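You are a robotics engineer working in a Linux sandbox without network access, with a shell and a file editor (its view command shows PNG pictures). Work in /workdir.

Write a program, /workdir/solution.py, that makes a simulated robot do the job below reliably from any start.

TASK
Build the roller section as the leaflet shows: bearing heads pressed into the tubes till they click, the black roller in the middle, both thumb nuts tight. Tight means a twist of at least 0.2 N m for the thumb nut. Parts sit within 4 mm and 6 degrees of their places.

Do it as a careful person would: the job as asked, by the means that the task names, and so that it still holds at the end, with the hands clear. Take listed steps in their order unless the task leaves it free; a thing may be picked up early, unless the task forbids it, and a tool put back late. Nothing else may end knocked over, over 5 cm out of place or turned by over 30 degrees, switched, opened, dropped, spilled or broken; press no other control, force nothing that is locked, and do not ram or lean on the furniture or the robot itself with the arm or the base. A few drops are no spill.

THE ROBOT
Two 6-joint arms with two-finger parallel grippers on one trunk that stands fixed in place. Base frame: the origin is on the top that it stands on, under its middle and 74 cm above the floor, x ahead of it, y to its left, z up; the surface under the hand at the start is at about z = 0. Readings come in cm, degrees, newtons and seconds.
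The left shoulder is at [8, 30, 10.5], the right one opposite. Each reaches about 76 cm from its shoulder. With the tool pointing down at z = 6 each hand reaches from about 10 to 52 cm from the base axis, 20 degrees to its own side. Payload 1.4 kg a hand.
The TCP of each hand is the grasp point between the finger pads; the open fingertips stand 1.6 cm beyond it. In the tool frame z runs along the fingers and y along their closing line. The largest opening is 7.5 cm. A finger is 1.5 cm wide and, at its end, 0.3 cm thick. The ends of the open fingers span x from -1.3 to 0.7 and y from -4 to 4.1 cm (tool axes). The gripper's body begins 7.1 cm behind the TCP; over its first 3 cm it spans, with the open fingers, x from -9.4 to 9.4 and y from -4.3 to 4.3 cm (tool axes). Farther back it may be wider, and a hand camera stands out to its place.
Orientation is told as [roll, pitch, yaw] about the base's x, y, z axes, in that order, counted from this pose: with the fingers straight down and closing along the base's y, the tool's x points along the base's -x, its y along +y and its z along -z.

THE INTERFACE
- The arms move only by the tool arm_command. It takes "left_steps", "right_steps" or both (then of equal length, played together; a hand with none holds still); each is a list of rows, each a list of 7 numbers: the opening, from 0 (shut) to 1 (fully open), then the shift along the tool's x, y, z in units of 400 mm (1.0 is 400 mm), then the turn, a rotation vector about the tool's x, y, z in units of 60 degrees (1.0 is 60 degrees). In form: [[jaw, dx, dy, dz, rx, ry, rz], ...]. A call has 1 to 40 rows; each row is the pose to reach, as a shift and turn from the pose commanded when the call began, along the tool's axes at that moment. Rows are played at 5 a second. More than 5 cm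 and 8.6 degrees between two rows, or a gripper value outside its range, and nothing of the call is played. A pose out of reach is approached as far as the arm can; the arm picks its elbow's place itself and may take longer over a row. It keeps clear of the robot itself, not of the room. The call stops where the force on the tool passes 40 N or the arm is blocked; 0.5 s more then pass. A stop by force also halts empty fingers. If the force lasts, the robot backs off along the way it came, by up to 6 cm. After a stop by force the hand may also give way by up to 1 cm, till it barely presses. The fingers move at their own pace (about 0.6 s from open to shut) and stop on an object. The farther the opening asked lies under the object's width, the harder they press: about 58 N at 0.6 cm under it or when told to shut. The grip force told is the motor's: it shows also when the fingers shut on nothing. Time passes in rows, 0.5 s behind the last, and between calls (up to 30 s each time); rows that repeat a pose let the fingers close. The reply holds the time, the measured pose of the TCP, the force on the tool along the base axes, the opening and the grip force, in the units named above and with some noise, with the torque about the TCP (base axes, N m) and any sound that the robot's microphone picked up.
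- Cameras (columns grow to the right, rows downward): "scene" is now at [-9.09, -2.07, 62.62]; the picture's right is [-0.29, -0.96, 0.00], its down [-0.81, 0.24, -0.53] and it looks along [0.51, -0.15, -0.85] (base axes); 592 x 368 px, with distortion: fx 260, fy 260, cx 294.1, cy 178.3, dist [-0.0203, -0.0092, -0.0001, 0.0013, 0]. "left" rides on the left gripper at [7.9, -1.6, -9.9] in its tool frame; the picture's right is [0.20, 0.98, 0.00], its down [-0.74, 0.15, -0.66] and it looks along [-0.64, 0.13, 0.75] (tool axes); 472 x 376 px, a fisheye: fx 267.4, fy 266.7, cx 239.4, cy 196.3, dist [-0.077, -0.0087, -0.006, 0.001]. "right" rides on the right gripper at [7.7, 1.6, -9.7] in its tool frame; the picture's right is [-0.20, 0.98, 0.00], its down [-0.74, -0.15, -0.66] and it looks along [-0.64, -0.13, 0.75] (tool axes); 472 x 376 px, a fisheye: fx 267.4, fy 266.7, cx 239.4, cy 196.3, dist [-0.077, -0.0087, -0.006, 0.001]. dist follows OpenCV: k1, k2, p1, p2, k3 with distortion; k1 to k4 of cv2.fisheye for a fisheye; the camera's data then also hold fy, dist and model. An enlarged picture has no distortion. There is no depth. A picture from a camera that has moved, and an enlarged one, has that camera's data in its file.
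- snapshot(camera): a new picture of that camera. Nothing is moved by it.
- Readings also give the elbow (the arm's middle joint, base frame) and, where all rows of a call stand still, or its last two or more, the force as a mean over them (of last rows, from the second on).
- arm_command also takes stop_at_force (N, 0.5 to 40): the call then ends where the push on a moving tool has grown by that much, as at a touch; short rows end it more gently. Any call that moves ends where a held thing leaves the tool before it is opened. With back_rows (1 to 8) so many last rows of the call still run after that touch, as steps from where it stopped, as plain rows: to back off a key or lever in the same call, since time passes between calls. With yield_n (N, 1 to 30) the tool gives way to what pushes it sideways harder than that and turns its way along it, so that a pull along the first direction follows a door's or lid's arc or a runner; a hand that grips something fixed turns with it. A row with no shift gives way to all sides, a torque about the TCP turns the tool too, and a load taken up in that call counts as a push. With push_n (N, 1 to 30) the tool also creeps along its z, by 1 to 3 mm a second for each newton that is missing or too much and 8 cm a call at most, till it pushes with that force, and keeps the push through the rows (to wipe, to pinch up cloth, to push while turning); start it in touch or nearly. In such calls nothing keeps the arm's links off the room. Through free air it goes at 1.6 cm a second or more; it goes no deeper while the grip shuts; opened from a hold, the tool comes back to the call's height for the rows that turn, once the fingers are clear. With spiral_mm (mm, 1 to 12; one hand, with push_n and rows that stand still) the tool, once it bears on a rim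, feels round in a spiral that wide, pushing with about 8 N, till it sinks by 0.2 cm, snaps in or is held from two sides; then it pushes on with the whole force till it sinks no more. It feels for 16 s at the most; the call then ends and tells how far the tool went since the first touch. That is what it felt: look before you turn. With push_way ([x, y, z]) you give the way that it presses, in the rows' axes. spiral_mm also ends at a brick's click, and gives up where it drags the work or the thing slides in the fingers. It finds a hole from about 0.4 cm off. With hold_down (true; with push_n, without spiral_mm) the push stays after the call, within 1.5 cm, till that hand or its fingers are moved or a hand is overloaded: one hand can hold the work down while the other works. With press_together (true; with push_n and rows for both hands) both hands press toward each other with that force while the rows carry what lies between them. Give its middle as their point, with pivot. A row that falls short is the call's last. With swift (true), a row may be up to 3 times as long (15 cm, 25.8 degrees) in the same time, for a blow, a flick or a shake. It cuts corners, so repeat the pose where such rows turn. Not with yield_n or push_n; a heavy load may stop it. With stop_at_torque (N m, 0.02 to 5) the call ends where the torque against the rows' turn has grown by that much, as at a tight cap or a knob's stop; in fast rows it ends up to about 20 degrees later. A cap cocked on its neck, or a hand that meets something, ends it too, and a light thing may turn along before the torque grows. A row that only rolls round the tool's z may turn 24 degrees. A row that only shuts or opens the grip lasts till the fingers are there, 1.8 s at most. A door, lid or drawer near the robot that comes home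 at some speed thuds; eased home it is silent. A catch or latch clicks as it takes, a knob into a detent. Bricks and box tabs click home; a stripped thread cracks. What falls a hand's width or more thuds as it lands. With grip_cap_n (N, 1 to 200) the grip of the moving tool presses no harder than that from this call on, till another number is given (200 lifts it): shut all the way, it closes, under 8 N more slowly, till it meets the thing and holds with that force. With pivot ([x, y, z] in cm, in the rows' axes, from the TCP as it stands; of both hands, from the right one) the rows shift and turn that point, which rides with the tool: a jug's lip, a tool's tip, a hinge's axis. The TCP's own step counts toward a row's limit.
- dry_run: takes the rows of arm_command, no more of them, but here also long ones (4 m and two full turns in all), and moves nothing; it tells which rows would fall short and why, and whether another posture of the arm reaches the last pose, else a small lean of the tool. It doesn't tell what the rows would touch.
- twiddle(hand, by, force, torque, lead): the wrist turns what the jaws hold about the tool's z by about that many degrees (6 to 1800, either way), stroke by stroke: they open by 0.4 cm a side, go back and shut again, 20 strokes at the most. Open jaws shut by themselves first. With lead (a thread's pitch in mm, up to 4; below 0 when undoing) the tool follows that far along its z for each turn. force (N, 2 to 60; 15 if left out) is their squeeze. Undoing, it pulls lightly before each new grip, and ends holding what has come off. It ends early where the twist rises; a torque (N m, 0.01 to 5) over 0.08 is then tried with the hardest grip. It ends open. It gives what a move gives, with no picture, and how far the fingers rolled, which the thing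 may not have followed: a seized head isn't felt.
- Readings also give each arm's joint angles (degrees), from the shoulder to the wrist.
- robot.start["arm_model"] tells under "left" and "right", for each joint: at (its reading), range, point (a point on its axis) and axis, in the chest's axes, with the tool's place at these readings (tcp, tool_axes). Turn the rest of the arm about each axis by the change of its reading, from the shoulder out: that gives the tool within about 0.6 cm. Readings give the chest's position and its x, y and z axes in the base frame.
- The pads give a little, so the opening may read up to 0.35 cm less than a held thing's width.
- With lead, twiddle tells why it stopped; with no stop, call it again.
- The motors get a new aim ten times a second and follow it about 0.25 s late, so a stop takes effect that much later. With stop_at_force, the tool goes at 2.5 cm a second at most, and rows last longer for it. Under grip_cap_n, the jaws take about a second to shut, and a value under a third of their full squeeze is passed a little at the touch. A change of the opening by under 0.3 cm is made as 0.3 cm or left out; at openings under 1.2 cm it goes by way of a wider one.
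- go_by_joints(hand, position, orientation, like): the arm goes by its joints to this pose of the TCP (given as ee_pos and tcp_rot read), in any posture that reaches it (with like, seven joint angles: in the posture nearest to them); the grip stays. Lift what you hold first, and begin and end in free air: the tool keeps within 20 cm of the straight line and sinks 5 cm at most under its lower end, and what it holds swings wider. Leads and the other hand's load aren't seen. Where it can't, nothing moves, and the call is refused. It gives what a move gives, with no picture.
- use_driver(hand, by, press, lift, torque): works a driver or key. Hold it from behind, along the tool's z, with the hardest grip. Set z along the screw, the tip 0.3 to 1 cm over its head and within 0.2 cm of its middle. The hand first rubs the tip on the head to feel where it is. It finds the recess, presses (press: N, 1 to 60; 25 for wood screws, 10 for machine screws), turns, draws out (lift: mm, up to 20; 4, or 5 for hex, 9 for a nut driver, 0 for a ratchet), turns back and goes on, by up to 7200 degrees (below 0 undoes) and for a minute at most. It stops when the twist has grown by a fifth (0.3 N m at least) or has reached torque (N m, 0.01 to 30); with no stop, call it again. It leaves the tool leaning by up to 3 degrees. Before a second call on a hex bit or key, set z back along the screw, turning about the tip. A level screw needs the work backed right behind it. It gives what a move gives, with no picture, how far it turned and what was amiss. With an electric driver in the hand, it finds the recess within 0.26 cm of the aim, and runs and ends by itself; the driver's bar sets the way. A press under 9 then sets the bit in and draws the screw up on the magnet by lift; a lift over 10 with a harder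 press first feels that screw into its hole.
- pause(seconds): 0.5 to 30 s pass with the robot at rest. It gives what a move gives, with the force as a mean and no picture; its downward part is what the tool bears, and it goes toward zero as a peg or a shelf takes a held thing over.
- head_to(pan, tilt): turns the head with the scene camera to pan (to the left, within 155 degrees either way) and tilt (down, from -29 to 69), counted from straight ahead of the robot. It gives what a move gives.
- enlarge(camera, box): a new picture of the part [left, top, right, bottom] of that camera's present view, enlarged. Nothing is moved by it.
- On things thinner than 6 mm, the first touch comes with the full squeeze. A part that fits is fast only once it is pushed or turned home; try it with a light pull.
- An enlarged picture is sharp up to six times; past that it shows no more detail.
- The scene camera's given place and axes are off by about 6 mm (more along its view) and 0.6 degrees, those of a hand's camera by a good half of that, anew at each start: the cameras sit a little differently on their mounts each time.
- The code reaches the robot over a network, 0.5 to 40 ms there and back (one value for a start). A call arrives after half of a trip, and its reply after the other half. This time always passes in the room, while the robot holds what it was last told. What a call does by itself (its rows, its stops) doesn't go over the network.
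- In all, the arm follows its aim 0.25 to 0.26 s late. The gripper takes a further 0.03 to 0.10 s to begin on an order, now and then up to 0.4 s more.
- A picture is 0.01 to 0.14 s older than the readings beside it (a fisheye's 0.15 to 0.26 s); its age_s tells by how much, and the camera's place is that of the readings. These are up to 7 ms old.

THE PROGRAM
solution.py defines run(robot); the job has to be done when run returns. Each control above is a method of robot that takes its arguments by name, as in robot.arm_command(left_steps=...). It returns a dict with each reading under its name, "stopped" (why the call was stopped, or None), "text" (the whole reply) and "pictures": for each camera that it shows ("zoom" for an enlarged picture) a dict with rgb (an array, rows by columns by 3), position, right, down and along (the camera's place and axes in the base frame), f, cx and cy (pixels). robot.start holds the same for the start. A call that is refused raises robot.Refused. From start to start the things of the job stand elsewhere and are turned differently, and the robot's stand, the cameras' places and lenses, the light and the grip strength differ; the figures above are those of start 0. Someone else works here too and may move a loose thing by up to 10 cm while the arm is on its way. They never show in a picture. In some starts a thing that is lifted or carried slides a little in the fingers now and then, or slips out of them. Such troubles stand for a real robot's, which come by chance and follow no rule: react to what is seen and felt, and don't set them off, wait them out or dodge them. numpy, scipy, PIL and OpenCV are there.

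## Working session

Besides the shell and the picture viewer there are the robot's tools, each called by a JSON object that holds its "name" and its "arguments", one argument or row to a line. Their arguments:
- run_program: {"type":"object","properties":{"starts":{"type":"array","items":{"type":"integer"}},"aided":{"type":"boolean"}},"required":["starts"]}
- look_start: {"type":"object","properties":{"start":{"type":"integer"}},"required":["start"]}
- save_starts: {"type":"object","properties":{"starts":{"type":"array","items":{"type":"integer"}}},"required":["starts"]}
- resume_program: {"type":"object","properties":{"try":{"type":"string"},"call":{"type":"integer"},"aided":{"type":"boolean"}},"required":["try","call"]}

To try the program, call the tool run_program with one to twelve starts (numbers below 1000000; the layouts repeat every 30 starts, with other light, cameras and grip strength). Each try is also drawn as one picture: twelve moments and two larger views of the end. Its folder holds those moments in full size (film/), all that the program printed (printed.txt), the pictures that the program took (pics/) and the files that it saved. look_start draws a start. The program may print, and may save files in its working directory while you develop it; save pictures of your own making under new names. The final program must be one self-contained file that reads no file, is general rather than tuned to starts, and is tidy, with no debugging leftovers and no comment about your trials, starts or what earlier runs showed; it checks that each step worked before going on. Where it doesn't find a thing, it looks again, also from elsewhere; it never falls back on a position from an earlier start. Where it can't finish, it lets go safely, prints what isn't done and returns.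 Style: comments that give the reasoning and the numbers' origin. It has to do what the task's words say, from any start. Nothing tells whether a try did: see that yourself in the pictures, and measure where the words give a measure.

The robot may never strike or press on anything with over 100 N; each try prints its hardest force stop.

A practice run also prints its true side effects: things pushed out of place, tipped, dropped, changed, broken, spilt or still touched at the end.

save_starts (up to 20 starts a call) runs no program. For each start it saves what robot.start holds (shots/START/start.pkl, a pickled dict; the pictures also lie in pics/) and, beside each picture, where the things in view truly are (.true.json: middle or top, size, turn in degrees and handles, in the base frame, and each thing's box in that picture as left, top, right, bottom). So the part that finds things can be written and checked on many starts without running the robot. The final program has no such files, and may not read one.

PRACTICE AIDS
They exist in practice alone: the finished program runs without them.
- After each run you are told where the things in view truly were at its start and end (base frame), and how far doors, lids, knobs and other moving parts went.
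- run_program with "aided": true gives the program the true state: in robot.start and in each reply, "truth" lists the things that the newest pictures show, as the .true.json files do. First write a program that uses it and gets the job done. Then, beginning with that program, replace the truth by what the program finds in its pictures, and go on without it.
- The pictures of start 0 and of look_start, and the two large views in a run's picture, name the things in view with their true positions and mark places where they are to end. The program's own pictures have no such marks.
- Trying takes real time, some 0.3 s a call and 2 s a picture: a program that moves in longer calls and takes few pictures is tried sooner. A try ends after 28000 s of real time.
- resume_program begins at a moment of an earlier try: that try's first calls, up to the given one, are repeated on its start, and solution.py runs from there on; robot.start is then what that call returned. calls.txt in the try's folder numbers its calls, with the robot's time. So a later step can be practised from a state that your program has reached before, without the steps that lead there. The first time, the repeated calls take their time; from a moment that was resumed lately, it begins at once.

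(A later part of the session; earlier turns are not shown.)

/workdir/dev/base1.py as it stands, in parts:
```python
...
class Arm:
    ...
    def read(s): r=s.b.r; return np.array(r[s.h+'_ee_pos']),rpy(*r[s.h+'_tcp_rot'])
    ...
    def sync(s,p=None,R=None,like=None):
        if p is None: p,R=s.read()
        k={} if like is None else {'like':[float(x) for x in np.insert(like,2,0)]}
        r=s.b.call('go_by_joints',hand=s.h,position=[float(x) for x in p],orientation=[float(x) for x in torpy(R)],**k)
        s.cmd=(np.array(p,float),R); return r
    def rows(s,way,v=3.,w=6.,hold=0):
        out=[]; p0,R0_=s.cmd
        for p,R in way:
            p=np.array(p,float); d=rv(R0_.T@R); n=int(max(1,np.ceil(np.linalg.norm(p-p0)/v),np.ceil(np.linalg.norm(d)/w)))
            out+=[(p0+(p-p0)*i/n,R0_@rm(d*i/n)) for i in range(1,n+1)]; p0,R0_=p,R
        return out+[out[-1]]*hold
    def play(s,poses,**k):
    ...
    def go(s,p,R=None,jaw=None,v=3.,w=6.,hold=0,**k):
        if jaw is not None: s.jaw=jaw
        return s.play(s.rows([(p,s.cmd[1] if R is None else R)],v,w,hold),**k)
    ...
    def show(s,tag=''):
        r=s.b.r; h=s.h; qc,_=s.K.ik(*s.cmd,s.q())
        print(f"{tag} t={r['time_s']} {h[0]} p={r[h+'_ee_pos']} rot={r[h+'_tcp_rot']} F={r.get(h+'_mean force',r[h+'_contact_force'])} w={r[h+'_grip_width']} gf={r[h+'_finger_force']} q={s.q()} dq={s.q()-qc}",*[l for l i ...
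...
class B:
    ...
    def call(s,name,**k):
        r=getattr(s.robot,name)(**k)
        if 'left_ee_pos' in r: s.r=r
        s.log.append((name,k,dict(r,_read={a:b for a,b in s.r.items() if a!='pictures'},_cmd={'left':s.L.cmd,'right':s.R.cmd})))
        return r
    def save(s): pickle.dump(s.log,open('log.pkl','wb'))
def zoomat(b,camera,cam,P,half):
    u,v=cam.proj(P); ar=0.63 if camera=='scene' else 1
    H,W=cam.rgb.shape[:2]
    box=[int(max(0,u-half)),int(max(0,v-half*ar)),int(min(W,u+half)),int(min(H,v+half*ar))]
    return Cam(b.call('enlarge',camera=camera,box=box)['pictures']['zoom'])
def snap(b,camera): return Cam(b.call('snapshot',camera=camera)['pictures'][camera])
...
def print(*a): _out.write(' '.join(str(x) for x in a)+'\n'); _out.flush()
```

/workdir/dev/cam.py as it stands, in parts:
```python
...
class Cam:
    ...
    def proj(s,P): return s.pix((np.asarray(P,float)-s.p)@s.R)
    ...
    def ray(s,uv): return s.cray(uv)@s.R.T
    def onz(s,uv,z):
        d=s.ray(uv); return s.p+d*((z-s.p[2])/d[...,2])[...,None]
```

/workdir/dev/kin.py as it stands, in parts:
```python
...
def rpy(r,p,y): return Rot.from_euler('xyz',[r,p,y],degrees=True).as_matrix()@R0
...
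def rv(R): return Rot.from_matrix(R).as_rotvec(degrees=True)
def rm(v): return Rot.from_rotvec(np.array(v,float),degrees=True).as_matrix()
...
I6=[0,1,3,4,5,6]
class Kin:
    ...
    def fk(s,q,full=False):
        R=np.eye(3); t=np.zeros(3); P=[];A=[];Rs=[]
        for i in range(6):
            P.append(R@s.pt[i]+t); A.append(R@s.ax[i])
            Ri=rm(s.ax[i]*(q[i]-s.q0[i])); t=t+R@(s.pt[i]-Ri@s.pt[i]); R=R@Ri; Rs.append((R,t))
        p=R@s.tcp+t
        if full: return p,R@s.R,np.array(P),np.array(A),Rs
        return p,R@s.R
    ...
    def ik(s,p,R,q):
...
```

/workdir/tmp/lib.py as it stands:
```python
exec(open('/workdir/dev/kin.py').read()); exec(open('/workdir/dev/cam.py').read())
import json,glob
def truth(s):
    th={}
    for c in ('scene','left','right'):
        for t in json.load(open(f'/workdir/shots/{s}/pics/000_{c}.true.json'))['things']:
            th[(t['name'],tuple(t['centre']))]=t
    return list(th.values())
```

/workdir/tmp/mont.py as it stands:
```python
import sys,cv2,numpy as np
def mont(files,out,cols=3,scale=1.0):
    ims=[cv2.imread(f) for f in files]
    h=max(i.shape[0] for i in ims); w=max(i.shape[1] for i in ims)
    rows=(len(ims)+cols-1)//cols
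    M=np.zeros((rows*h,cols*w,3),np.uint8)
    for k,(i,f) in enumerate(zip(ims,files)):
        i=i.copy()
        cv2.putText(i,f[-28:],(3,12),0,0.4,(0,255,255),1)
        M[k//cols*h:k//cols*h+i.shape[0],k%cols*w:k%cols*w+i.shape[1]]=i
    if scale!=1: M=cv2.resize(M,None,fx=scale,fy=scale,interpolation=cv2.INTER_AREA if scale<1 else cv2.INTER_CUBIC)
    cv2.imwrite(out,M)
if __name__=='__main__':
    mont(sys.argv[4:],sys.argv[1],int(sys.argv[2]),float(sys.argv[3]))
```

View /workdir/tmp/m.png

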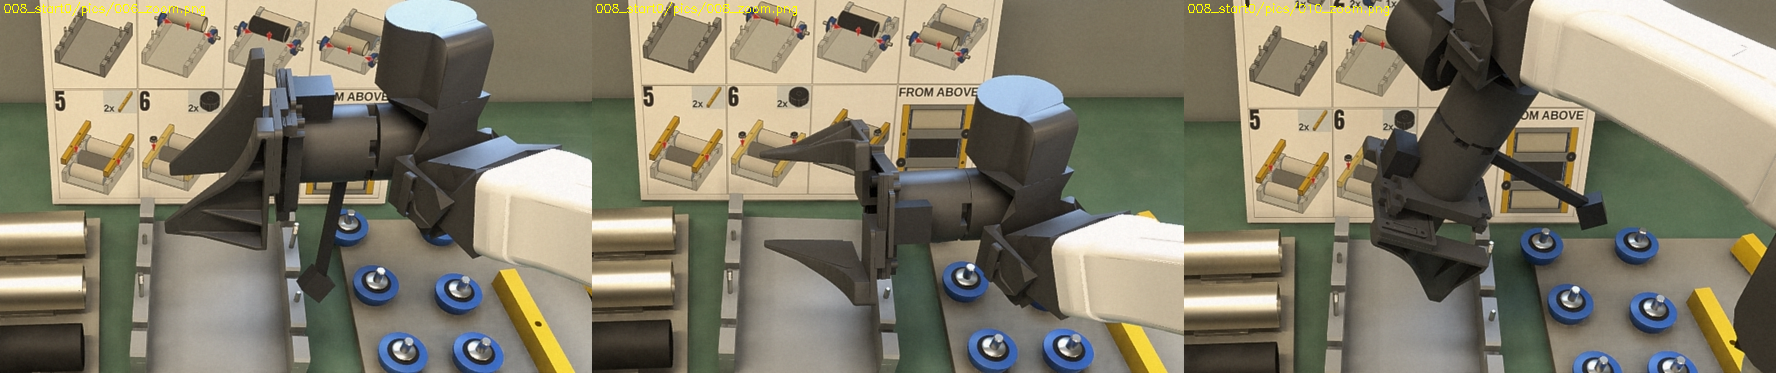

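View /workdir/tmp/m2.png

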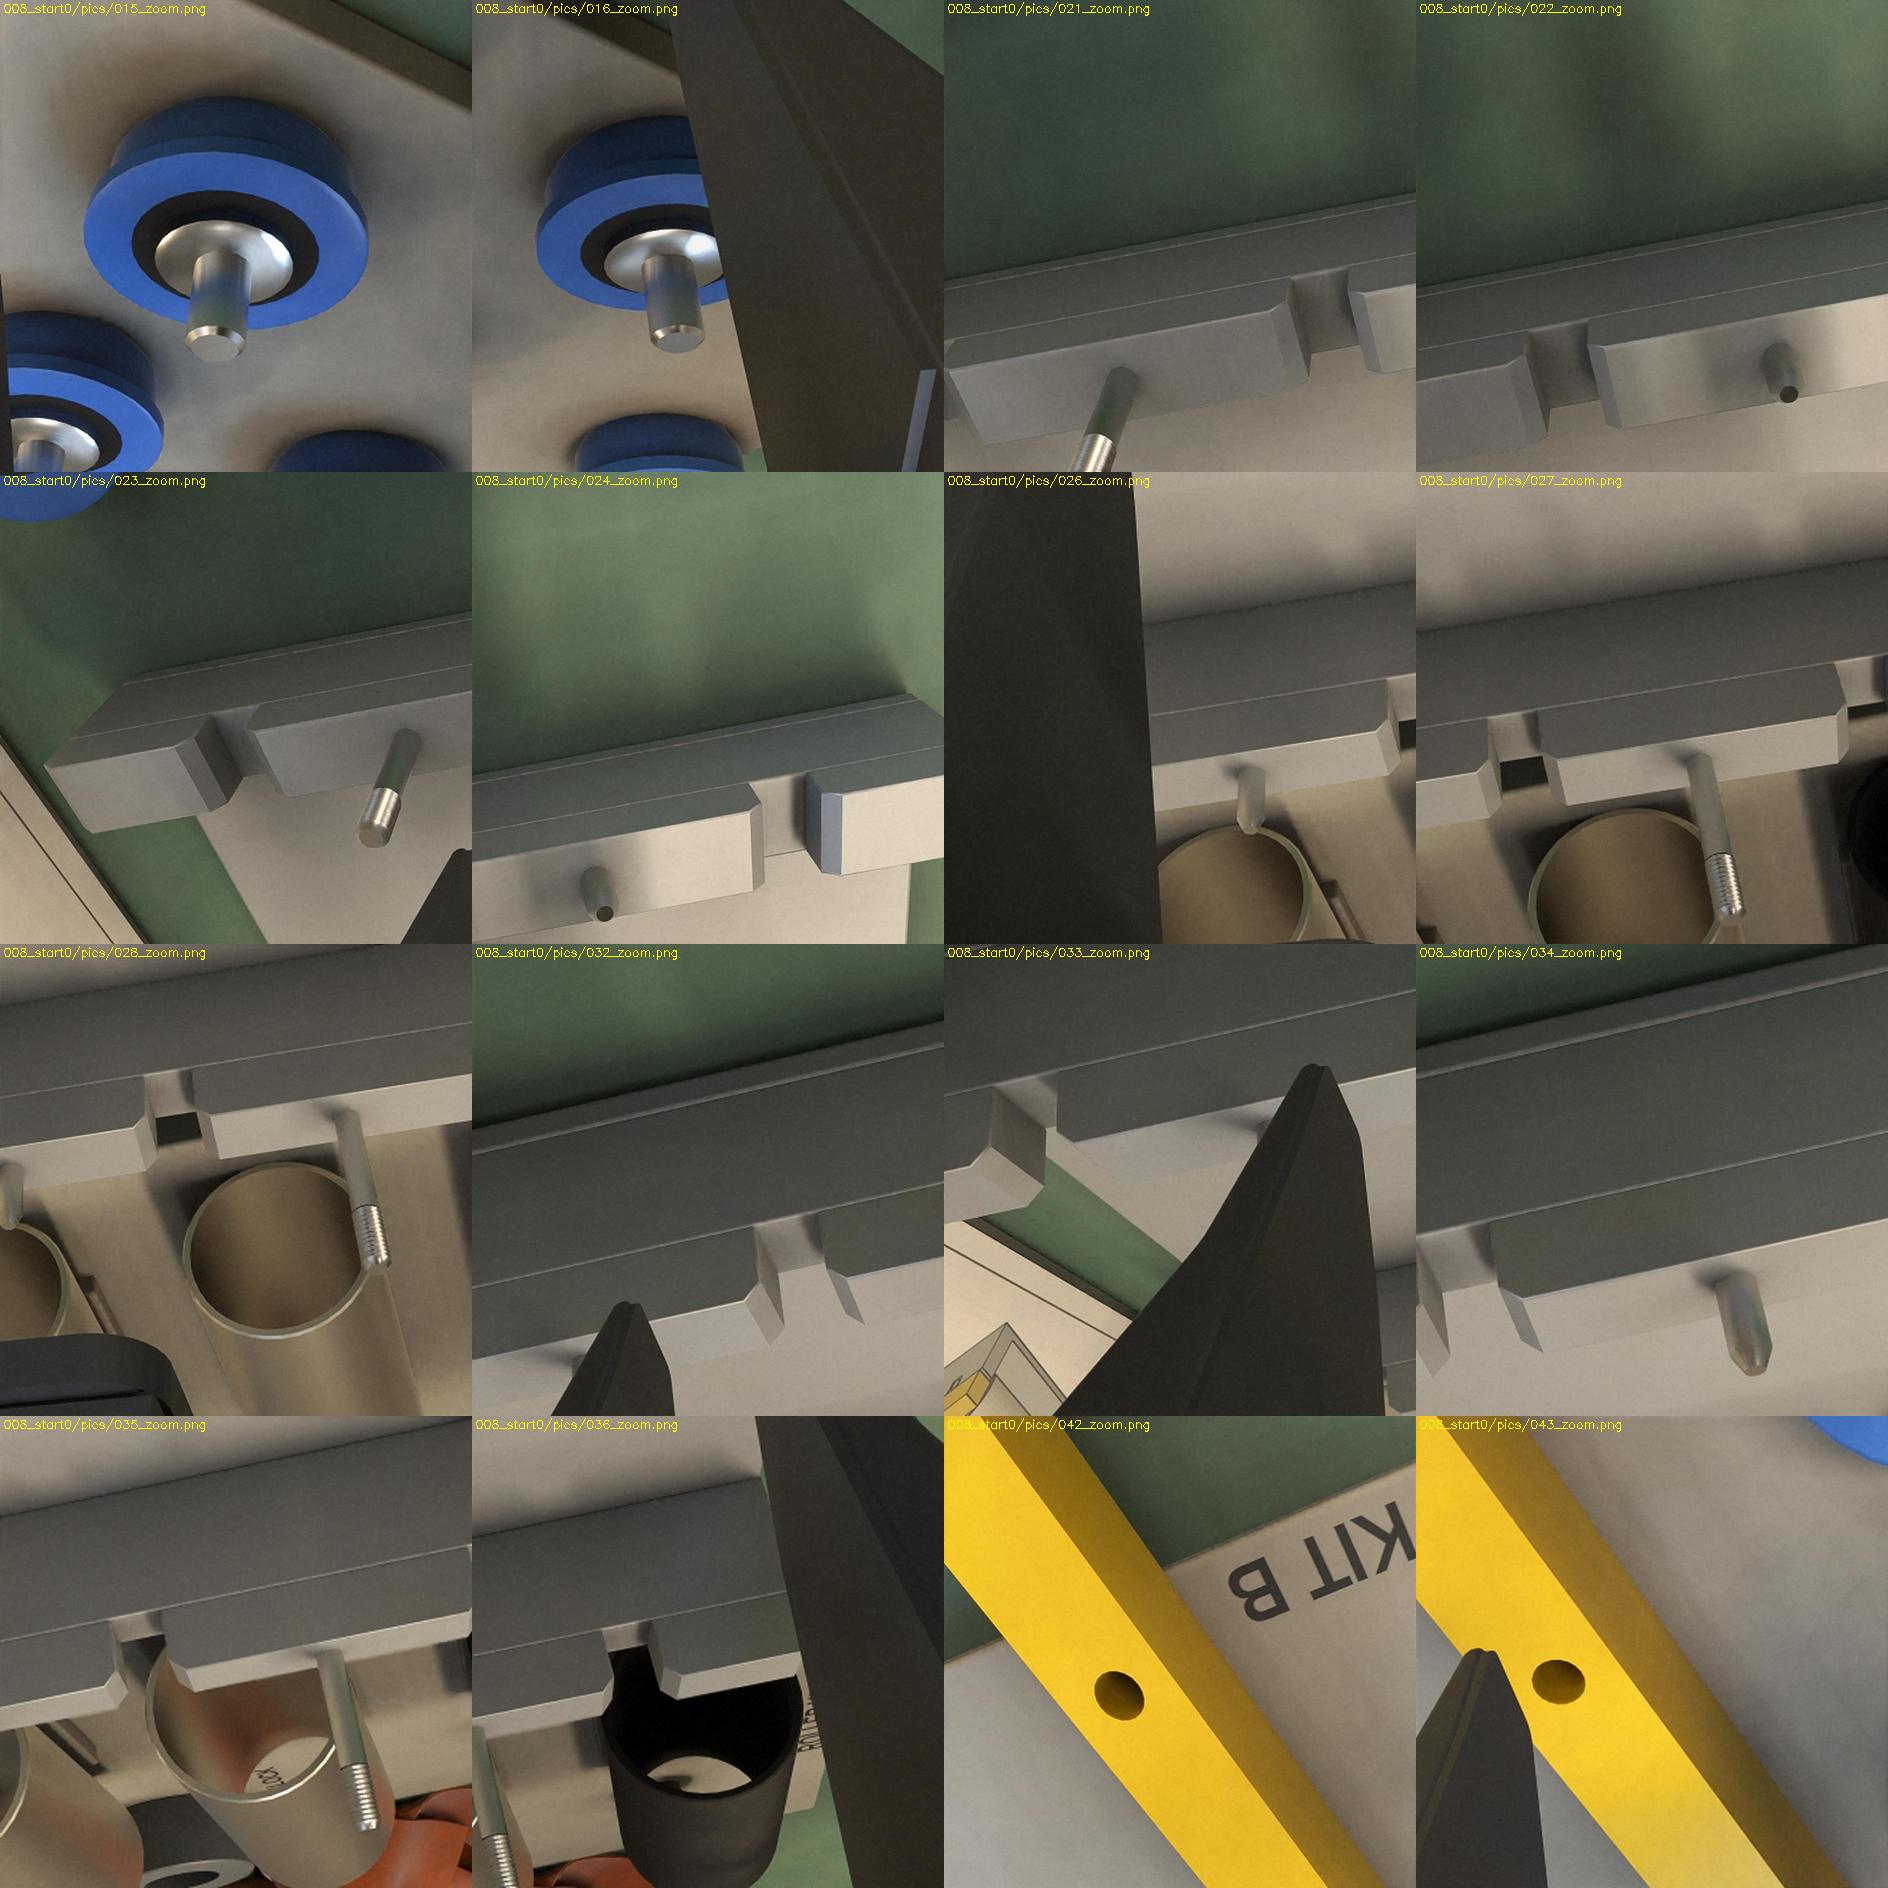

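```bash
cd /workdir; cat > tmp/cal0.py <<'E'
exec(open('/workdir/tmp/lib.py').read())
from scipy.optimize import least_squares
D=pickle.load(open('/workdir/tmp/pnp2.pkl','rb')); K=Kin(pickle.load(open(f'/workdir/shots/0/start.pkl','rb')),'right')
PLAY=np.array([.2,.06,.04,.1,.13,.25])
def mod(x,q,qc,c):
    p0,R0_=K.fk(q); p1,R1=K.fk(q+x[:6]+PLAY*np.tanh((q-qc)*4)); p1=p1+x[12:15]; R1=rm(x[15:18])@R1
    return p1+R1@(R0_.T@(c[0]-p0)+x[6:9]),R1@rm(x[9:12])@R0_.T@c[1]
def f(x):
    o=[]
    for q,c,ct,qc in D[0]:
        a,b=mod(x,q,qc,c); o.append(np.r_[(a-ct[0])/.05,rv(b@ct[1].T)/.15])
    return np.r_[np.ravel(o),x[:6]/3,x[6:9]/.5,x[9:12]/.4,x[12:15]/3,x[15:]/.5]
X0=least_squares(f,np.zeros(18),loss='soft_l1').x
def cams(run,dz=0):
    log=pickle.load(open(f'/workdir/runs/{run}/log.pkl','rb')); o=[]
    for n,k,r in log:
        if k.get('camera')=='right':
            c=Cam(list(r['pictures'].values())[0]); q=np.array(r['_read']['right_joint angles'])[I6]
            c.p,c.R=mod(X0,q,K.ik(*r['_cmd']['right'],q)[0],(c.p,c.R)); c.p=c.p+[0,0,dz]; o.append(c)
    return o
def tri(obs):
    A=np.zeros((3,3)); b=np.zeros(3)
    for c,uv in obs:
        d=c.ray(uv); M=np.eye(3)-np.outer(d,d); A+=M; b+=M@c.p
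    P=np.linalg.solve(A,b); return P,[round(float(np.linalg.norm(c.proj(P)-uv)),1) for c,uv in obs]
E
cat > tmp/a6.py <<'E'
exec(open('tmp/cal0.py').read())
print(X0)
Z=[c for c in cams('008_start0') if c.model is None]
def o(x,y): return (Z[y//472*4+x//472],np.array([x%472,y%472.]))
a=np.radians(-2); F=np.array([[np.cos(a),np.sin(a),0],[-np.sin(a),np.cos(a),0],[0,0,1]])
def fr(P): return F@(P-[39.2,-6.9,0])
for n,ob in dict(studtop_left=[o(1731,912),o(376,1258),o(368,1826)],pintop=[o(1788,394),o(604,914),o(1753,1368)],studfoot_left=[o(1702,762),o(346,1117),o(330,1656)]).items():
    P,e=tri(ob); print(n,fr(P),e)
zs=tri([o(1731,912),o(376,1258),o(368,1826)])[0][2]
for z in (4.2,4.5,4.8):
  print('z',z)
  for n,ob in dict(studtop=[o(373,836)],c_outer=[o(45,766)],c_inner=[o(92,832)],ch1=[o(176,748),o(212,812)],ch2=[o(246,730),o(284,797)],ch3=[o(749,808),o(755,890)],ch4=[o(842,793),o(842,875)],mid=[o(1271,310),o(1291,384),o(1368,292),o(1384,368)],mid2=[o(1606,344),o(1620,428),o(1510,362),o(1531,442)],pinfoot=[o(1780,355),o(596,878)],studfoot=[o(1124,378),o(407,741)]).items():
    print(n,*[fr(c.onz(uv,z))[:2] for c,uv in ob])
E
python3 tmp/a6.py
```

```text
[-0.83  0.24 -0.5   5.9  -1.76 -2.43  0.84 -0.03 -1.11 -0.13  0.05 -0.02  2.09  0.16 -1.08 -0.13 -1.08  0.03]
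studtop_left [-3.72  8.03  8.64] [2.1, 2.0, 0.1]
pintop [-3.76 -8.09  6.23] [1.0, 1.9, 3.5]
studfoot_left [-3.73  8.19  5.08] [2.5, 1.5, 1.0]
z 4.2
studtop [ 5.51 -5.74]
c_outer [11.44 -8.79]
c_inner [11.37 -7.1 ]
ch1 [ 8.64 -8.64] [ 8.65 -7.05]
ch2 [ 7.07 -8.74] [ 6.99 -7.08]
ch3 [-6.86 -8.65] [-6.91 -6.98]
ch4 [-8.6 -8.6] [-8.62 -6.96]
mid [ 0.88 -8.64] [ 0.91 -7.14] [-0.91 -8.63] [-0.87 -7.11]
mid2 [-0.87 -8.66] [-0.76 -7.03] [ 0.85 -8.67] [ 0.9  -7.09]
pinfoot [-3.85 -7.86] [-3.86 -7.85]
studfoot [ 3.9  -7.88] [ 3.95 -7.84]
z 4.5
studtop [ 5.38 -5.91]
c_outer [11.22 -8.91]
c_inner [11.15 -7.25]
ch1 [ 8.47 -8.76] [ 8.47 -7.2 ]
ch2 [ 6.92 -8.86] [ 6.84 -7.23]
ch3 [-6.8  -8.78] [-6.84 -7.13]
ch4 [-8.51 -8.73] [-8.53 -7.11]
mid [ 0.82 -8.77] [ 0.86 -7.29] [-0.93 -8.76] [-0.9  -7.26]
mid2 [-0.9  -8.79] [-0.79 -7.18] [ 0.8  -8.79] [ 0.84 -7.23]
pinfoot [-3.83 -8.  ] [-3.84 -7.98]
studfoot [ 3.8  -8.02] [ 3.85 -7.97]
z 4.8
studtop [ 5.25 -6.08]
c_outer [11.   -9.03]
c_inner [10.94 -7.4 ]
ch1 [ 8.29 -8.89] [ 8.29 -7.35]
ch2 [ 6.77 -8.98] [ 6.69 -7.38]
ch3 [-6.73 -8.9 ] [-6.78 -7.28]
ch4 [-8.42 -8.85] [-8.44 -7.26]
mid [ 0.77 -8.89] [ 0.8  -7.43] [-0.96 -8.88] [-0.93 -7.41]
mid2 [-0.93 -8.91] [-0.82 -7.33] [ 0.74 -8.92] [ 0.79 -7.38]
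pinfoot [-3.82 -8.13] [-3.82 -8.12]
studfoot [ 3.69 -8.15] [ 3.74 -8.11]
```

```bash
cd /workdir; cat > dev/e5.py <<'E'
def run(robot):
    b=B(robot)
    for a,s in ((b.L,1),(b.R,-1)):
        a.sync(np.array([30,30*s,15.]),rpy(0,-10,0))
        a.sync(np.array([9,56*s,16.]),rpy(0,-10,80*s))
    b.call('head_to',pan=0,tilt=55); sc=snap(b,'scene')
    for y in (33,11,-11,-33,-52):
        zoomat(b,'scene',sc,[35,y,2],75)
    for a in (b.L,b.R):
        for j in (1,0.6,0.3,0):
            a.go(a.cmd[0],jaw=j,hold=3); snap(b,a.h)
            b.call('enlarge',camera=a.h,box=[130,110,370,350])
            b.call('enlarge',camera=a.h,box=[int(200-j*50),130,int(280-j*50),210])
        a.go(a.cmd[0],jaw=1,hold=1)
    a=b.L
    a.sync(np.array([30,20,15.]),rpy(0,-10,-20))
    rng=np.random.default_rng(1); n=0
    while n<24:
        R=rpy(rng.uniform(-25,25),rng.uniform(-45,10),rng.uniform(-130,40))
        tgt=np.array([rng.uniform(31,42),rng.uniform(-18,12),3]); 
        p=tgt-R@np.array([-0.5,0,0.8])*rng.uniform(5,20)+R@np.array([-1,0,0.])*rng.uniform(0,6)
        if p[2]<13 or p[0]>41: continue
        q,e=a.K.ik(p,R,a.K.q0)
        if e>0.01 or (q-a.K.rng[:,0]).min()<3 or (a.K.rng[:,1]-q).min()<3 or np.hypot(p[0]-6,p[1]-30)<24: continue
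        q1,_=a.K.ik(*a.cmd,a.q())
        m=int(np.abs(q-q1).max()/5)+2
        way=[a.K.fk(q1+(q-q1)*i/m) for i in range(1,m+1)]
        if min(w[0][2] for w in way)<12: continue
        a.play(a.rows(way,4.5,8,hold=2)); a.show(str(n)); n+=1
        b.call('snapshot',camera='left')
    b.save()
E
cat dev/kin.py dev/cam.py dev/base1.py dev/e5.py > solution.py
```

```text
(no output)
```

{"name": "run_program", "arguments": {
  "starts": [0,5]
}}

```text
start 0: the program ran to its end; ended at 132 s after 94 calls; force stops 0; side effects: none; picture: runs/009_start0/film.png
truly, at the start (base frame, cm): roller frame middle [39.2, -6.9, 4.4], turned -92.0 degrees; steel roller tube middle [45.9, 14.6, 3.7], turned 2.0 degrees; rubber roller tube middle [29.9, 14.0, 3.7], turned 2.0 degrees; steel roller tube middle [37.9, 14.3, 3.7], turned 2.0 degrees; side guide middle [29.4, -40.9, 2.4], turned 98.0 degrees; side guide middle [37.9, -50.7, 2.1], turned 113.0 degrees; bearing head middle [48.0, -22.8, 3.1], turned -136.0 degrees; bearing head middle [48.1, -34.1, 3.1], turned -168.0 degrees; bearing head middle [39.2, -24.6, 3.1], turned -107.0 degrees; bearing head middle [38.0, -33.5, 3.1], turned 90.0 degrees; bearing head middle [30.0, -25.7, 3.1], turned 90.0 degrees; bearing head middle [30.0, -33.5, 3.1], turned 90.0 degrees; thumb nut middle [28.9, 34.0, 1.2], turned -170.0 degrees; thumb nut middle [30.1, 24.5, 2.1], turned 92.0 degrees; bearing board middle [37.5, -35.5, 0.6], turned -90.0 degrees; tube board middle [37.3, 19.8, 1.8], turned -88.0 degrees
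truly, at the end (base frame, cm): roller frame middle [39.2, -6.9, 4.4], turned -92.0 degrees; steel roller tube middle [45.9, 14.6, 3.7], turned 2.0 degrees; rubber roller tube middle [29.9, 14.0, 3.7], turned 2.0 degrees; steel roller tube middle [37.9, 14.3, 3.7], turned 2.0 degrees; side guide middle [29.4, -40.9, 2.4], turned 98.0 degrees; side guide middle [37.9, -50.7, 2.1], turned 113.0 degrees; bearing head middle [48.0, -22.8, 3.1], turned -136.0 degrees; bearing head middle [48.1, -34.1, 3.1], turned -168.0 degrees; bearing head middle [39.2, -24.6, 3.1], turned -107.0 degrees; bearing head middle [38.0, -33.5, 3.1], turned 90.0 degrees; bearing head middle [30.0, -25.7, 3.1], turned 90.0 degrees; bearing head middle [30.0, -33.5, 3.1], turned 90.0 degrees; thumb nut middle [28.9, 34.0, 1.2], turned -170.0 degrees; thumb nut middle [30.1, 24.5, 2.1], turned 92.0 degrees; tube board middle [37.3, 19.8, 1.8], turned -88.0 degrees; bearing board middle [37.5, -35.5, 0.6], turned -90.0 degrees

start 5: the program ran to its end; ended at 134 s after 94 calls; force stops 0; side effects: none; picture: runs/009_start5/film.png
truly, at the start (base frame, cm): roller frame middle [38.2, -6.0, 4.4], turned -84.0 degrees; steel roller tube middle [45.8, 14.6, 3.7], turned 2.0 degrees; rubber roller tube middle [29.8, 14.1, 3.7], turned 2.0 degrees; steel roller tube middle [37.8, 14.4, 3.7], turned 2.0 degrees; side guide middle [37.8, -41.2, 2.4], turned -89.0 degrees; side guide middle [37.9, -46.7, 2.4], turned -89.0 degrees; bearing head middle [48.7, -23.9, 3.1], turned -98.0 degrees; bearing head middle [44.5, -35.1, 3.1], turned 179.0 degrees; bearing head middle [35.0, -25.5, 3.1], turned 8.0 degrees; bearing head middle [37.8, -34.0, 3.1], turned 91.0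 degrees; bearing head middle [25.8, -23.0, 3.1], turned -138.0 degrees; bearing head middle [29.8, -34.1, 3.1], turned 91.0 degrees; thumb nut middle [29.4, 34.2, 1.1], turned -75.0 degrees; thumb nut middle [30.2, 24.7, 2.1], turned 92.0 degrees; bearing board middle [37.3, -36.0, 0.6], turned -89.0 degrees; tube board middle [37.3, 19.9, 1.8], turned -88.0 degrees
truly, at the end (base frame, cm): roller frame middle [38.2, -6.0, 4.4], turned -84.0 degrees; steel roller tube middle [45.8, 14.6, 3.7], turned 2.0 degrees; rubber roller tube middle [29.8, 14.1, 3.7], turned 2.0 degrees; steel roller tube middle [37.8, 14.4, 3.7], turned 2.0 degrees; side guide middle [37.8, -41.2, 2.4], turned -89.0 degrees; side guide middle [37.9, -46.7, 2.4], turned -89.0 degrees; bearing head middle [48.7, -23.9, 3.1], turned -98.0 degrees; bearing head middle [44.5, -35.1, 3.1], turned 179.0 degrees; bearing head middle [35.0, -25.5, 3.1], turned 8.0 degrees; bearing head middle [37.8, -34.0, 3.1], turned 91.0 degrees; bearing head middle [25.8, -23.0, 3.1], turned -138.0 degrees; bearing head middle [29.8, -34.1, 3.1], turned 91.0 degrees; thumb nut middle [29.4, 34.2, 1.1], turned -75.0 degrees; thumb nut middle [30.2, 24.7, 2.1], turned 92.0 degrees; tube board middle [37.3, 19.9, 1.8], turned -88.0 degrees; leaflet middle [63.4, -8.8, 13.3], turned -89.0 degrees
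```

```bash
cd /workdir; d=runs/009_start0; python3 tmp/mont.py tmp/m.png 3 1 $(ls $d/pics/*scene.png | tail -1) $(ls $d/pics/*zoom.png | head -5); python3 tmp/mont.py tmp/m2.png 4 1 $(ls $d/pics/*zoom.png | tail -n 8)
```

```text
(no output)
```

View /workdir/tmp/m.png

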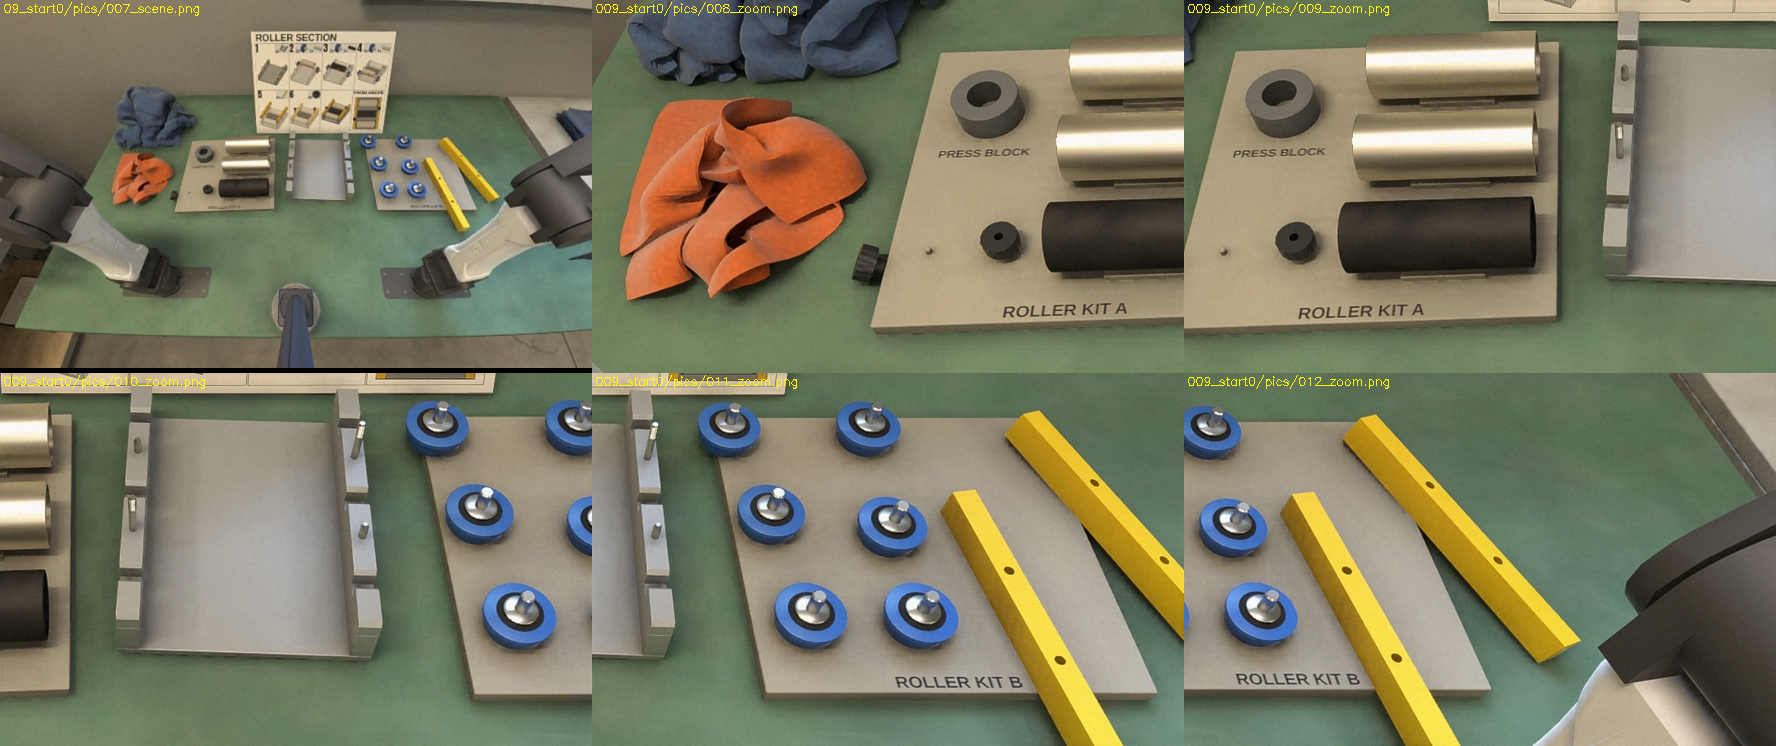

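View /workdir/tmp/m2.png

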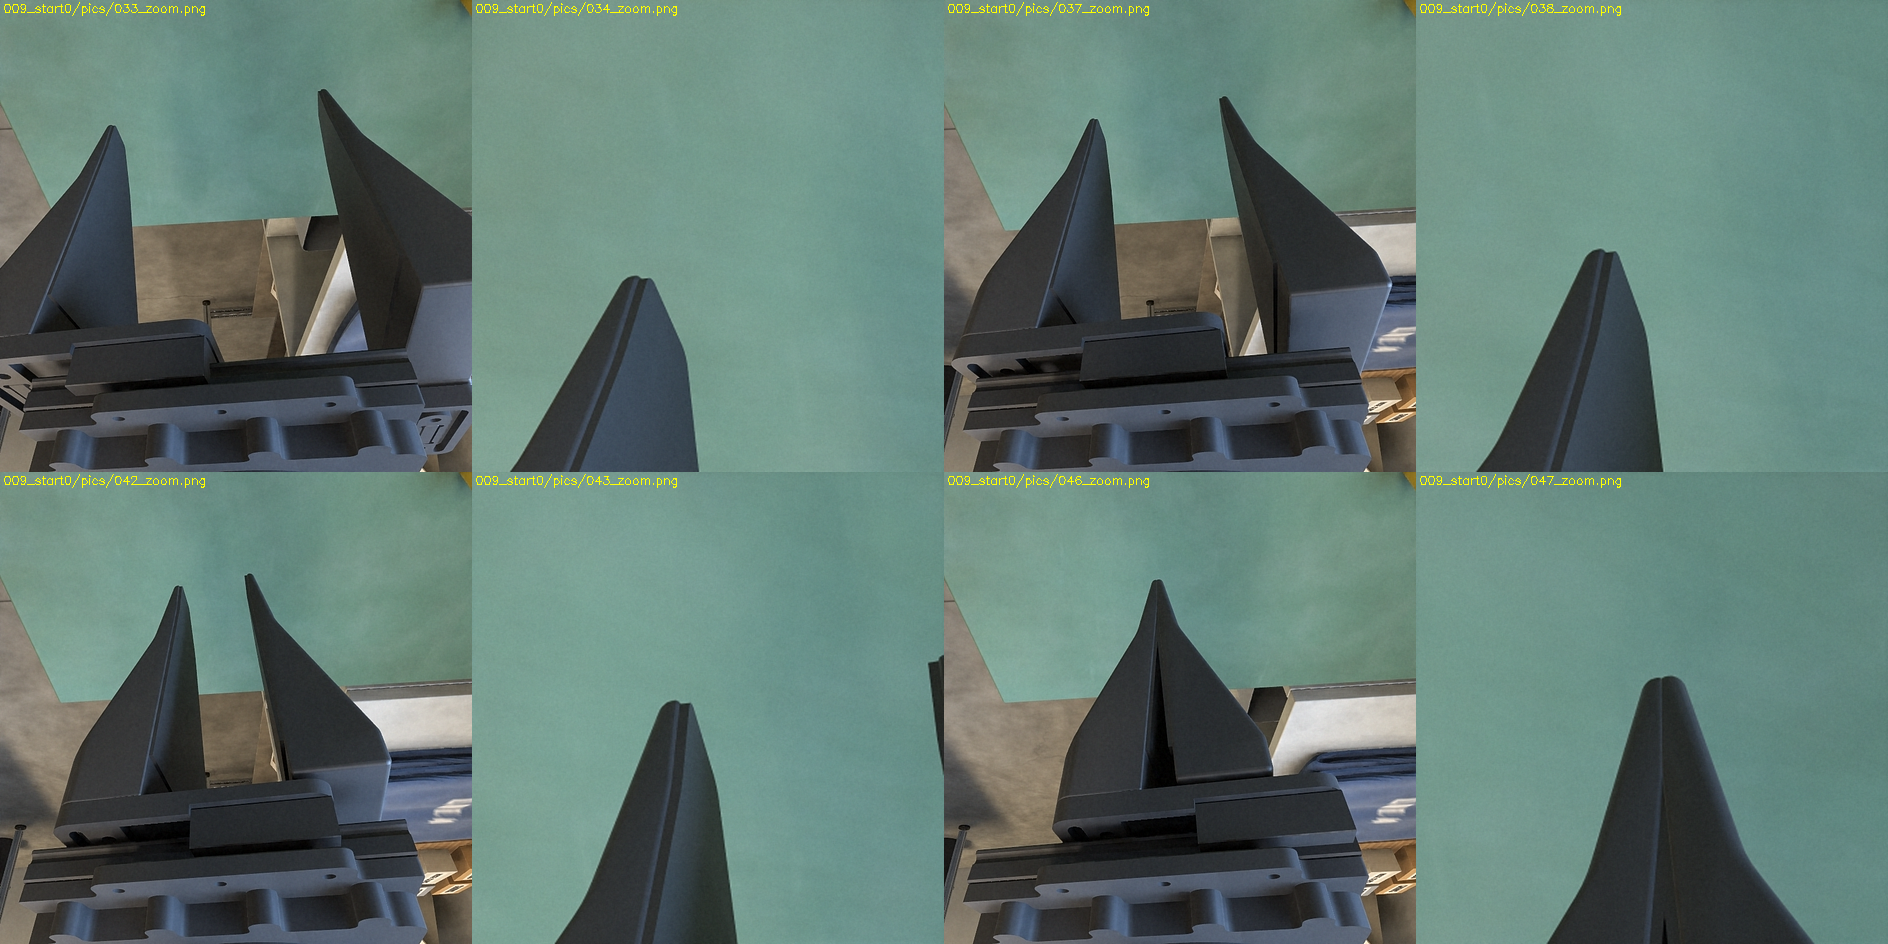

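```bash
cd /workdir; cat > tmp/a7.py <<'E'
exec(open('tmp/cal0.py').read())
# fingers, right hand start 0 : triangulate across openings
log=pickle.load(open('runs/009_start0/log.pkl','rb'))
Z=[]
for n,k,r in log:
    if n=='enlarge' and k['camera']=='right':
        c=Cam(r['pictures']['zoom']); rd=r['_read']; p=np.array(rd['right_ee_pos']); R=rpy(*rd['right_tcp_rot'])
        c.p=R.T@(c.p-p); c.R=R.T@c.R
        if not Z: print(c.p,c.R)
        c.p=c.p+X0[6:9]; c.R=rm(X0[9:12])@c.R; c.w=rd['right_grip_width']; Z.append(c)
print([c.w for c in Z])
import copy
def o(x,y,s):
    c=copy.copy(Z[y//472*4+x//472]); c.p=c.p-[0,s*c.w/2,0]; return c,np.array([x%472,y%472.])
for n,ob in dict(tipL=[o(635,276,-1),o(1599,250,-1),o(674,701,-1),o(1654,678,-1)],tipR=[o(324,90,1),o(1224,97,1),o(250,574,1),o(1669,676,1)],
  padL=[o(652,279,-1),o(1616,252,-1),o(692,703,-1)],padback=[o(686,357,-1),o(1647,335,-1),o(718,790,-1)],kneeR=[o(363,135,1),o(1255,143,1),o(275,619,1),o(1746,858,1)],
  kneeL=[o(80,175,-1),o(1503,435,-1),o(588,898,-1),o(1589,878,-1)],baseR=[o(424,286,1),o(1292,293,1),o(296,771,1),o(1177,781,1)],baseRo=[o(1388,282,1),o(387,763,1),o(1270,768,1)],shR=[o(1378,250,1),o(380,730,1),o(1264,735,1)],
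  inL=[o(34,333,-1),o(1036,326,-1),o(141,793,-1),o(1141,787,-1)],backL=[o(137,323,-1),o(1119,317,-1),o(206,785,-1)]).items():
    print(n,*tri(ob))
# head
Z=[c for c in cams('008_start0') if c.model is None]
def circ(c,C,r,pts,ax=(0,0,1)):
    a=np.linspace(0,6.283,400); u=np.cross(ax,[.6,.8,0.01]); u/=np.linalg.norm(u); v=np.cross(ax,u)
    P=c.proj(C+r*(np.cos(a)[:,None]*u+np.sin(a)[:,None]*v)); return np.linalg.norm(P[None]-np.array(pts)[:,None],axis=2).min(1)
c=Z[0]
x=least_squares(lambda x:circ(c,np.r_[x[:2],x[2]],2.5,[(84,230),(226,152),(368,240),(130,302),(310,312),(140,172),(320,178)]),[30,-25.7,2.8],diff_step=1e-3); print('flange top',x.x,x.fun); C=x.x
for n,pts,z,r in (('black',[(131,243),(226,190),(319,250),(170,291),(280,293)],2.8,1.6),('hub',[(155,258),(225,220),(293,263),(180,290),(270,293)],3.1,1.2),('axletop',[(191,346),(215,333),(240,347),(215,361)],5,.4),('axlecham',[(185,340),(216,324),(246,342)],4.9,.5),('axlefoot',[(191,264),(222,251),(252,266)],3.4,.5),('flangebot',[(226,136),(140,157),(320,163)],2.5,2.5),('plugbot',[(226,96),(135,130),(325,138)],1.2,2.2)):
    if n in('flangebot',): x=least_squares(lambda x:circ(c,np.r_[C[:2],x[0]],2.5,pts),[z],diff_step=1e-3)
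    else: x=least_squares(lambda x:circ(c,np.r_[C[:2],x[0]],x[1],pts),[z,r],diff_step=1e-2)
    print(n,x.x,x.fun)
E
python3 tmp/a7.py
```

```text
[ 7.61  1.62 -9.68] [[-0.2  -0.74 -0.64]
 [ 0.98 -0.15 -0.13]
 [ 0.   -0.66  0.75]]
[7.49, 7.49, 4.49, 4.49, 2.3, 2.3, 0.0, 0.0]
tipL [0.67 0.02 0.99] [2.1, 1.5, 3.3, 2.8]
tipR [0.75 0.25 0.8 ] [1.1, 0.0, 1.7, 5.5]
padL [0.46 0.09 1.22] [0.4, 0.8, 0.5]
padback [-0.57  0.11  1.17] [0.6, 0.6, 1.2]
kneeR [ 0.67  0.8  -1.73] [0.9, 0.3, 1.8, 3.9]
kneeL [ 0.63 -0.55 -1.55] [1.1, 6.5, 7.7, 7.9]
baseR [ 0.81  0.57 -6.65] [2.7, 2.0, 4.2, 4.0]
baseRo [ 0.84  2.41 -6.65] [2.1, 1.9, 0.2]
shR [ 1.09  2.42 -6.07] [1.3, 2.1, 0.9]
inL [ 0.67 -0.32 -6.69] [2.4, 2.5, 1.9, 2.1]
backL [-4.79 -0.12 -3.8 ] [1.6, 1.0, 1.2]
flange top [ 30.25 -25.8    2.69] [1.15 1.11 1.01 2.36 4.59 5.57 2.28]
black [2.73 1.64] [2.19 1.14 0.13 1.78 3.52]
hub [3.02 1.2 ] [1.7  1.03 0.35 0.56 1.5 ]
axletop [4.8  0.41] [0.37 0.16 0.54 0.18]
axlecham [4.7  0.52] [0.8  0.42 1.07]
axlefoot [3.24 0.58] [0.96 0.83 1.72]
flangebot [2.36] [1.83 4.43 2.07]
plugbot [1.   2.06] [1.8  1.06 2.35]
```

```bash
cd /workdir; cat > dev/e6.py <<'E'
def run(robot):
    b=B(robot); a=b.R
    a.sync(np.array([30,-25,14.]),rpy(0,-15,0))
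    rng=np.random.default_rng(2)
    qc,_=a.K.ik(*a.cmd,a.q()); q0=qc.copy()
    # slow ramps to measure the lag at rest
    for amp,n,hold in ((4,4,1),(-4,4,1),(4,8,3),(-4,8,3),(3,1,1),(-3,1,1),(3,1,4),(-3,1,4)):
        q1=qc+amp*np.array([1,1,-1,1,1,1])*(.6 if n==1 else 1)
        a.play([a.K.fk(qc+(q1-qc)*i/n) for i in list(range(1,n+1))+[n]*hold]); qc=q1
        print('ramp',amp,n,hold,a.q()-qc)
    DB=np.array([.42,.95,.85,.55,.6,.7])
    for t in range(8):
        qt=q0+rng.uniform(-4,4,6); q=a.q(); s=np.sign(qt-q); q1=qt+DB*s; n=5
        a.play([a.K.fk(qc+(q1-qc)*i/n) for i in list(range(1,n+1))+[n]]); qc=q1
        pt,Rt=a.K.fk(qt)
        for it in range(4):
            q=a.K.ik(*a.read(),a.q())[0]; e=qt-q
            print(t,it,'e',e,'lag',q-qc,'tcp',a.read()[0]-pt)
            q1=np.where(abs(e)>.06,qt+DB*np.sign(e),qt)
            a.play([a.K.fk((q1+qc)/2),a.K.fk(q1),a.K.fk(q1)]); qc=q1
    for t in range(5):
        qt=q0+rng.uniform(-4,4,6); n=4; pt,Rt=a.K.fk(qt)
        a.play([a.K.fk(qc+(qt-qc)*i/n) for i in range(1,n+1)]+[a.K.fk(qt+DB*m) for m in (1.8,1.8,-1.6,-1.6,1.4,1.4,-1.2,-1.2,1.,1.,-.8,-.8,.5,0)]); qc=qt
        print('dither',qt-a.q(),a.read()[0]-pt)
E
cat dev/kin.py dev/cam.py dev/base1.py dev/e6.py > solution.py
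```

```text
(no output)
```

{"name": "run_program", "arguments": {
  "starts": [0]
}}

```text
start 0: the program ran to its end; ended at 85 s after 54 calls; force stops 0; side effects: none; picture: runs/010_start0/film.png
truly, at the start (base frame, cm): roller frame middle [39.2, -6.9, 4.4], turned -92.0 degrees; steel roller tube middle [45.9, 14.6, 3.7], turned 2.0 degrees; rubber roller tube middle [29.9, 14.0, 3.7], turned 2.0 degrees; steel roller tube middle [37.9, 14.3, 3.7], turned 2.0 degrees; side guide middle [29.4, -40.9, 2.4], turned 98.0 degrees; side guide middle [37.9, -50.7, 2.1], turned 113.0 degrees; bearing head middle [48.0, -22.8, 3.1], turned -136.0 degrees; bearing head middle [48.1, -34.1, 3.1], turned -168.0 degrees; bearing head middle [39.2, -24.6, 3.1], turned -107.0 degrees; bearing head middle [38.0, -33.5, 3.1], turned 90.0 degrees; bearing head middle [30.0, -25.7, 3.1], turned 90.0 degrees; bearing head middle [30.0, -33.5, 3.1], turned 90.0 degrees; thumb nut middle [28.9, 34.0, 1.2], turned -170.0 degrees; thumb nut middle [30.1, 24.5, 2.1], turned 92.0 degrees; bearing board middle [37.5, -35.5, 0.6], turned -90.0 degrees; tube board middle [37.3, 19.8, 1.8], turned -88.0 degrees
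truly, at the end (base frame, cm): roller frame middle [39.2, -6.9, 4.4], turned -92.0 degrees; steel roller tube middle [45.9, 14.6, 3.7], turned 2.0 degrees; rubber roller tube middle [29.9, 14.0, 3.7], turned 2.0 degrees; steel roller tube middle [37.9, 14.3, 3.7], turned 2.0 degrees; side guide middle [29.4, -40.9, 2.4], turned 98.0 degrees; side guide middle [37.9, -50.7, 2.1], turned 113.0 degrees; bearing head middle [48.0, -22.8, 3.1], turned -136.0 degrees; bearing head middle [48.1, -34.1, 3.1], turned -168.0 degrees; bearing head middle [39.2, -24.6, 3.1], turned -107.0 degrees; bearing head middle [38.0, -33.5, 3.1], turned 90.0 degrees; bearing head middle [30.0, -25.7, 3.1], turned 90.0 degrees; bearing head middle [30.0, -33.5, 3.1], turned 90.0 degrees; thumb nut middle [28.9, 34.0, 1.2], turned -170.0 degrees; thumb nut middle [30.1, 24.5, 2.1], turned 92.0 degrees; tube board middle [37.3, 19.8, 1.8], turned -88.0 degrees; bearing board middle [37.5, -35.5, 0.6], turned -90.0 degrees
```

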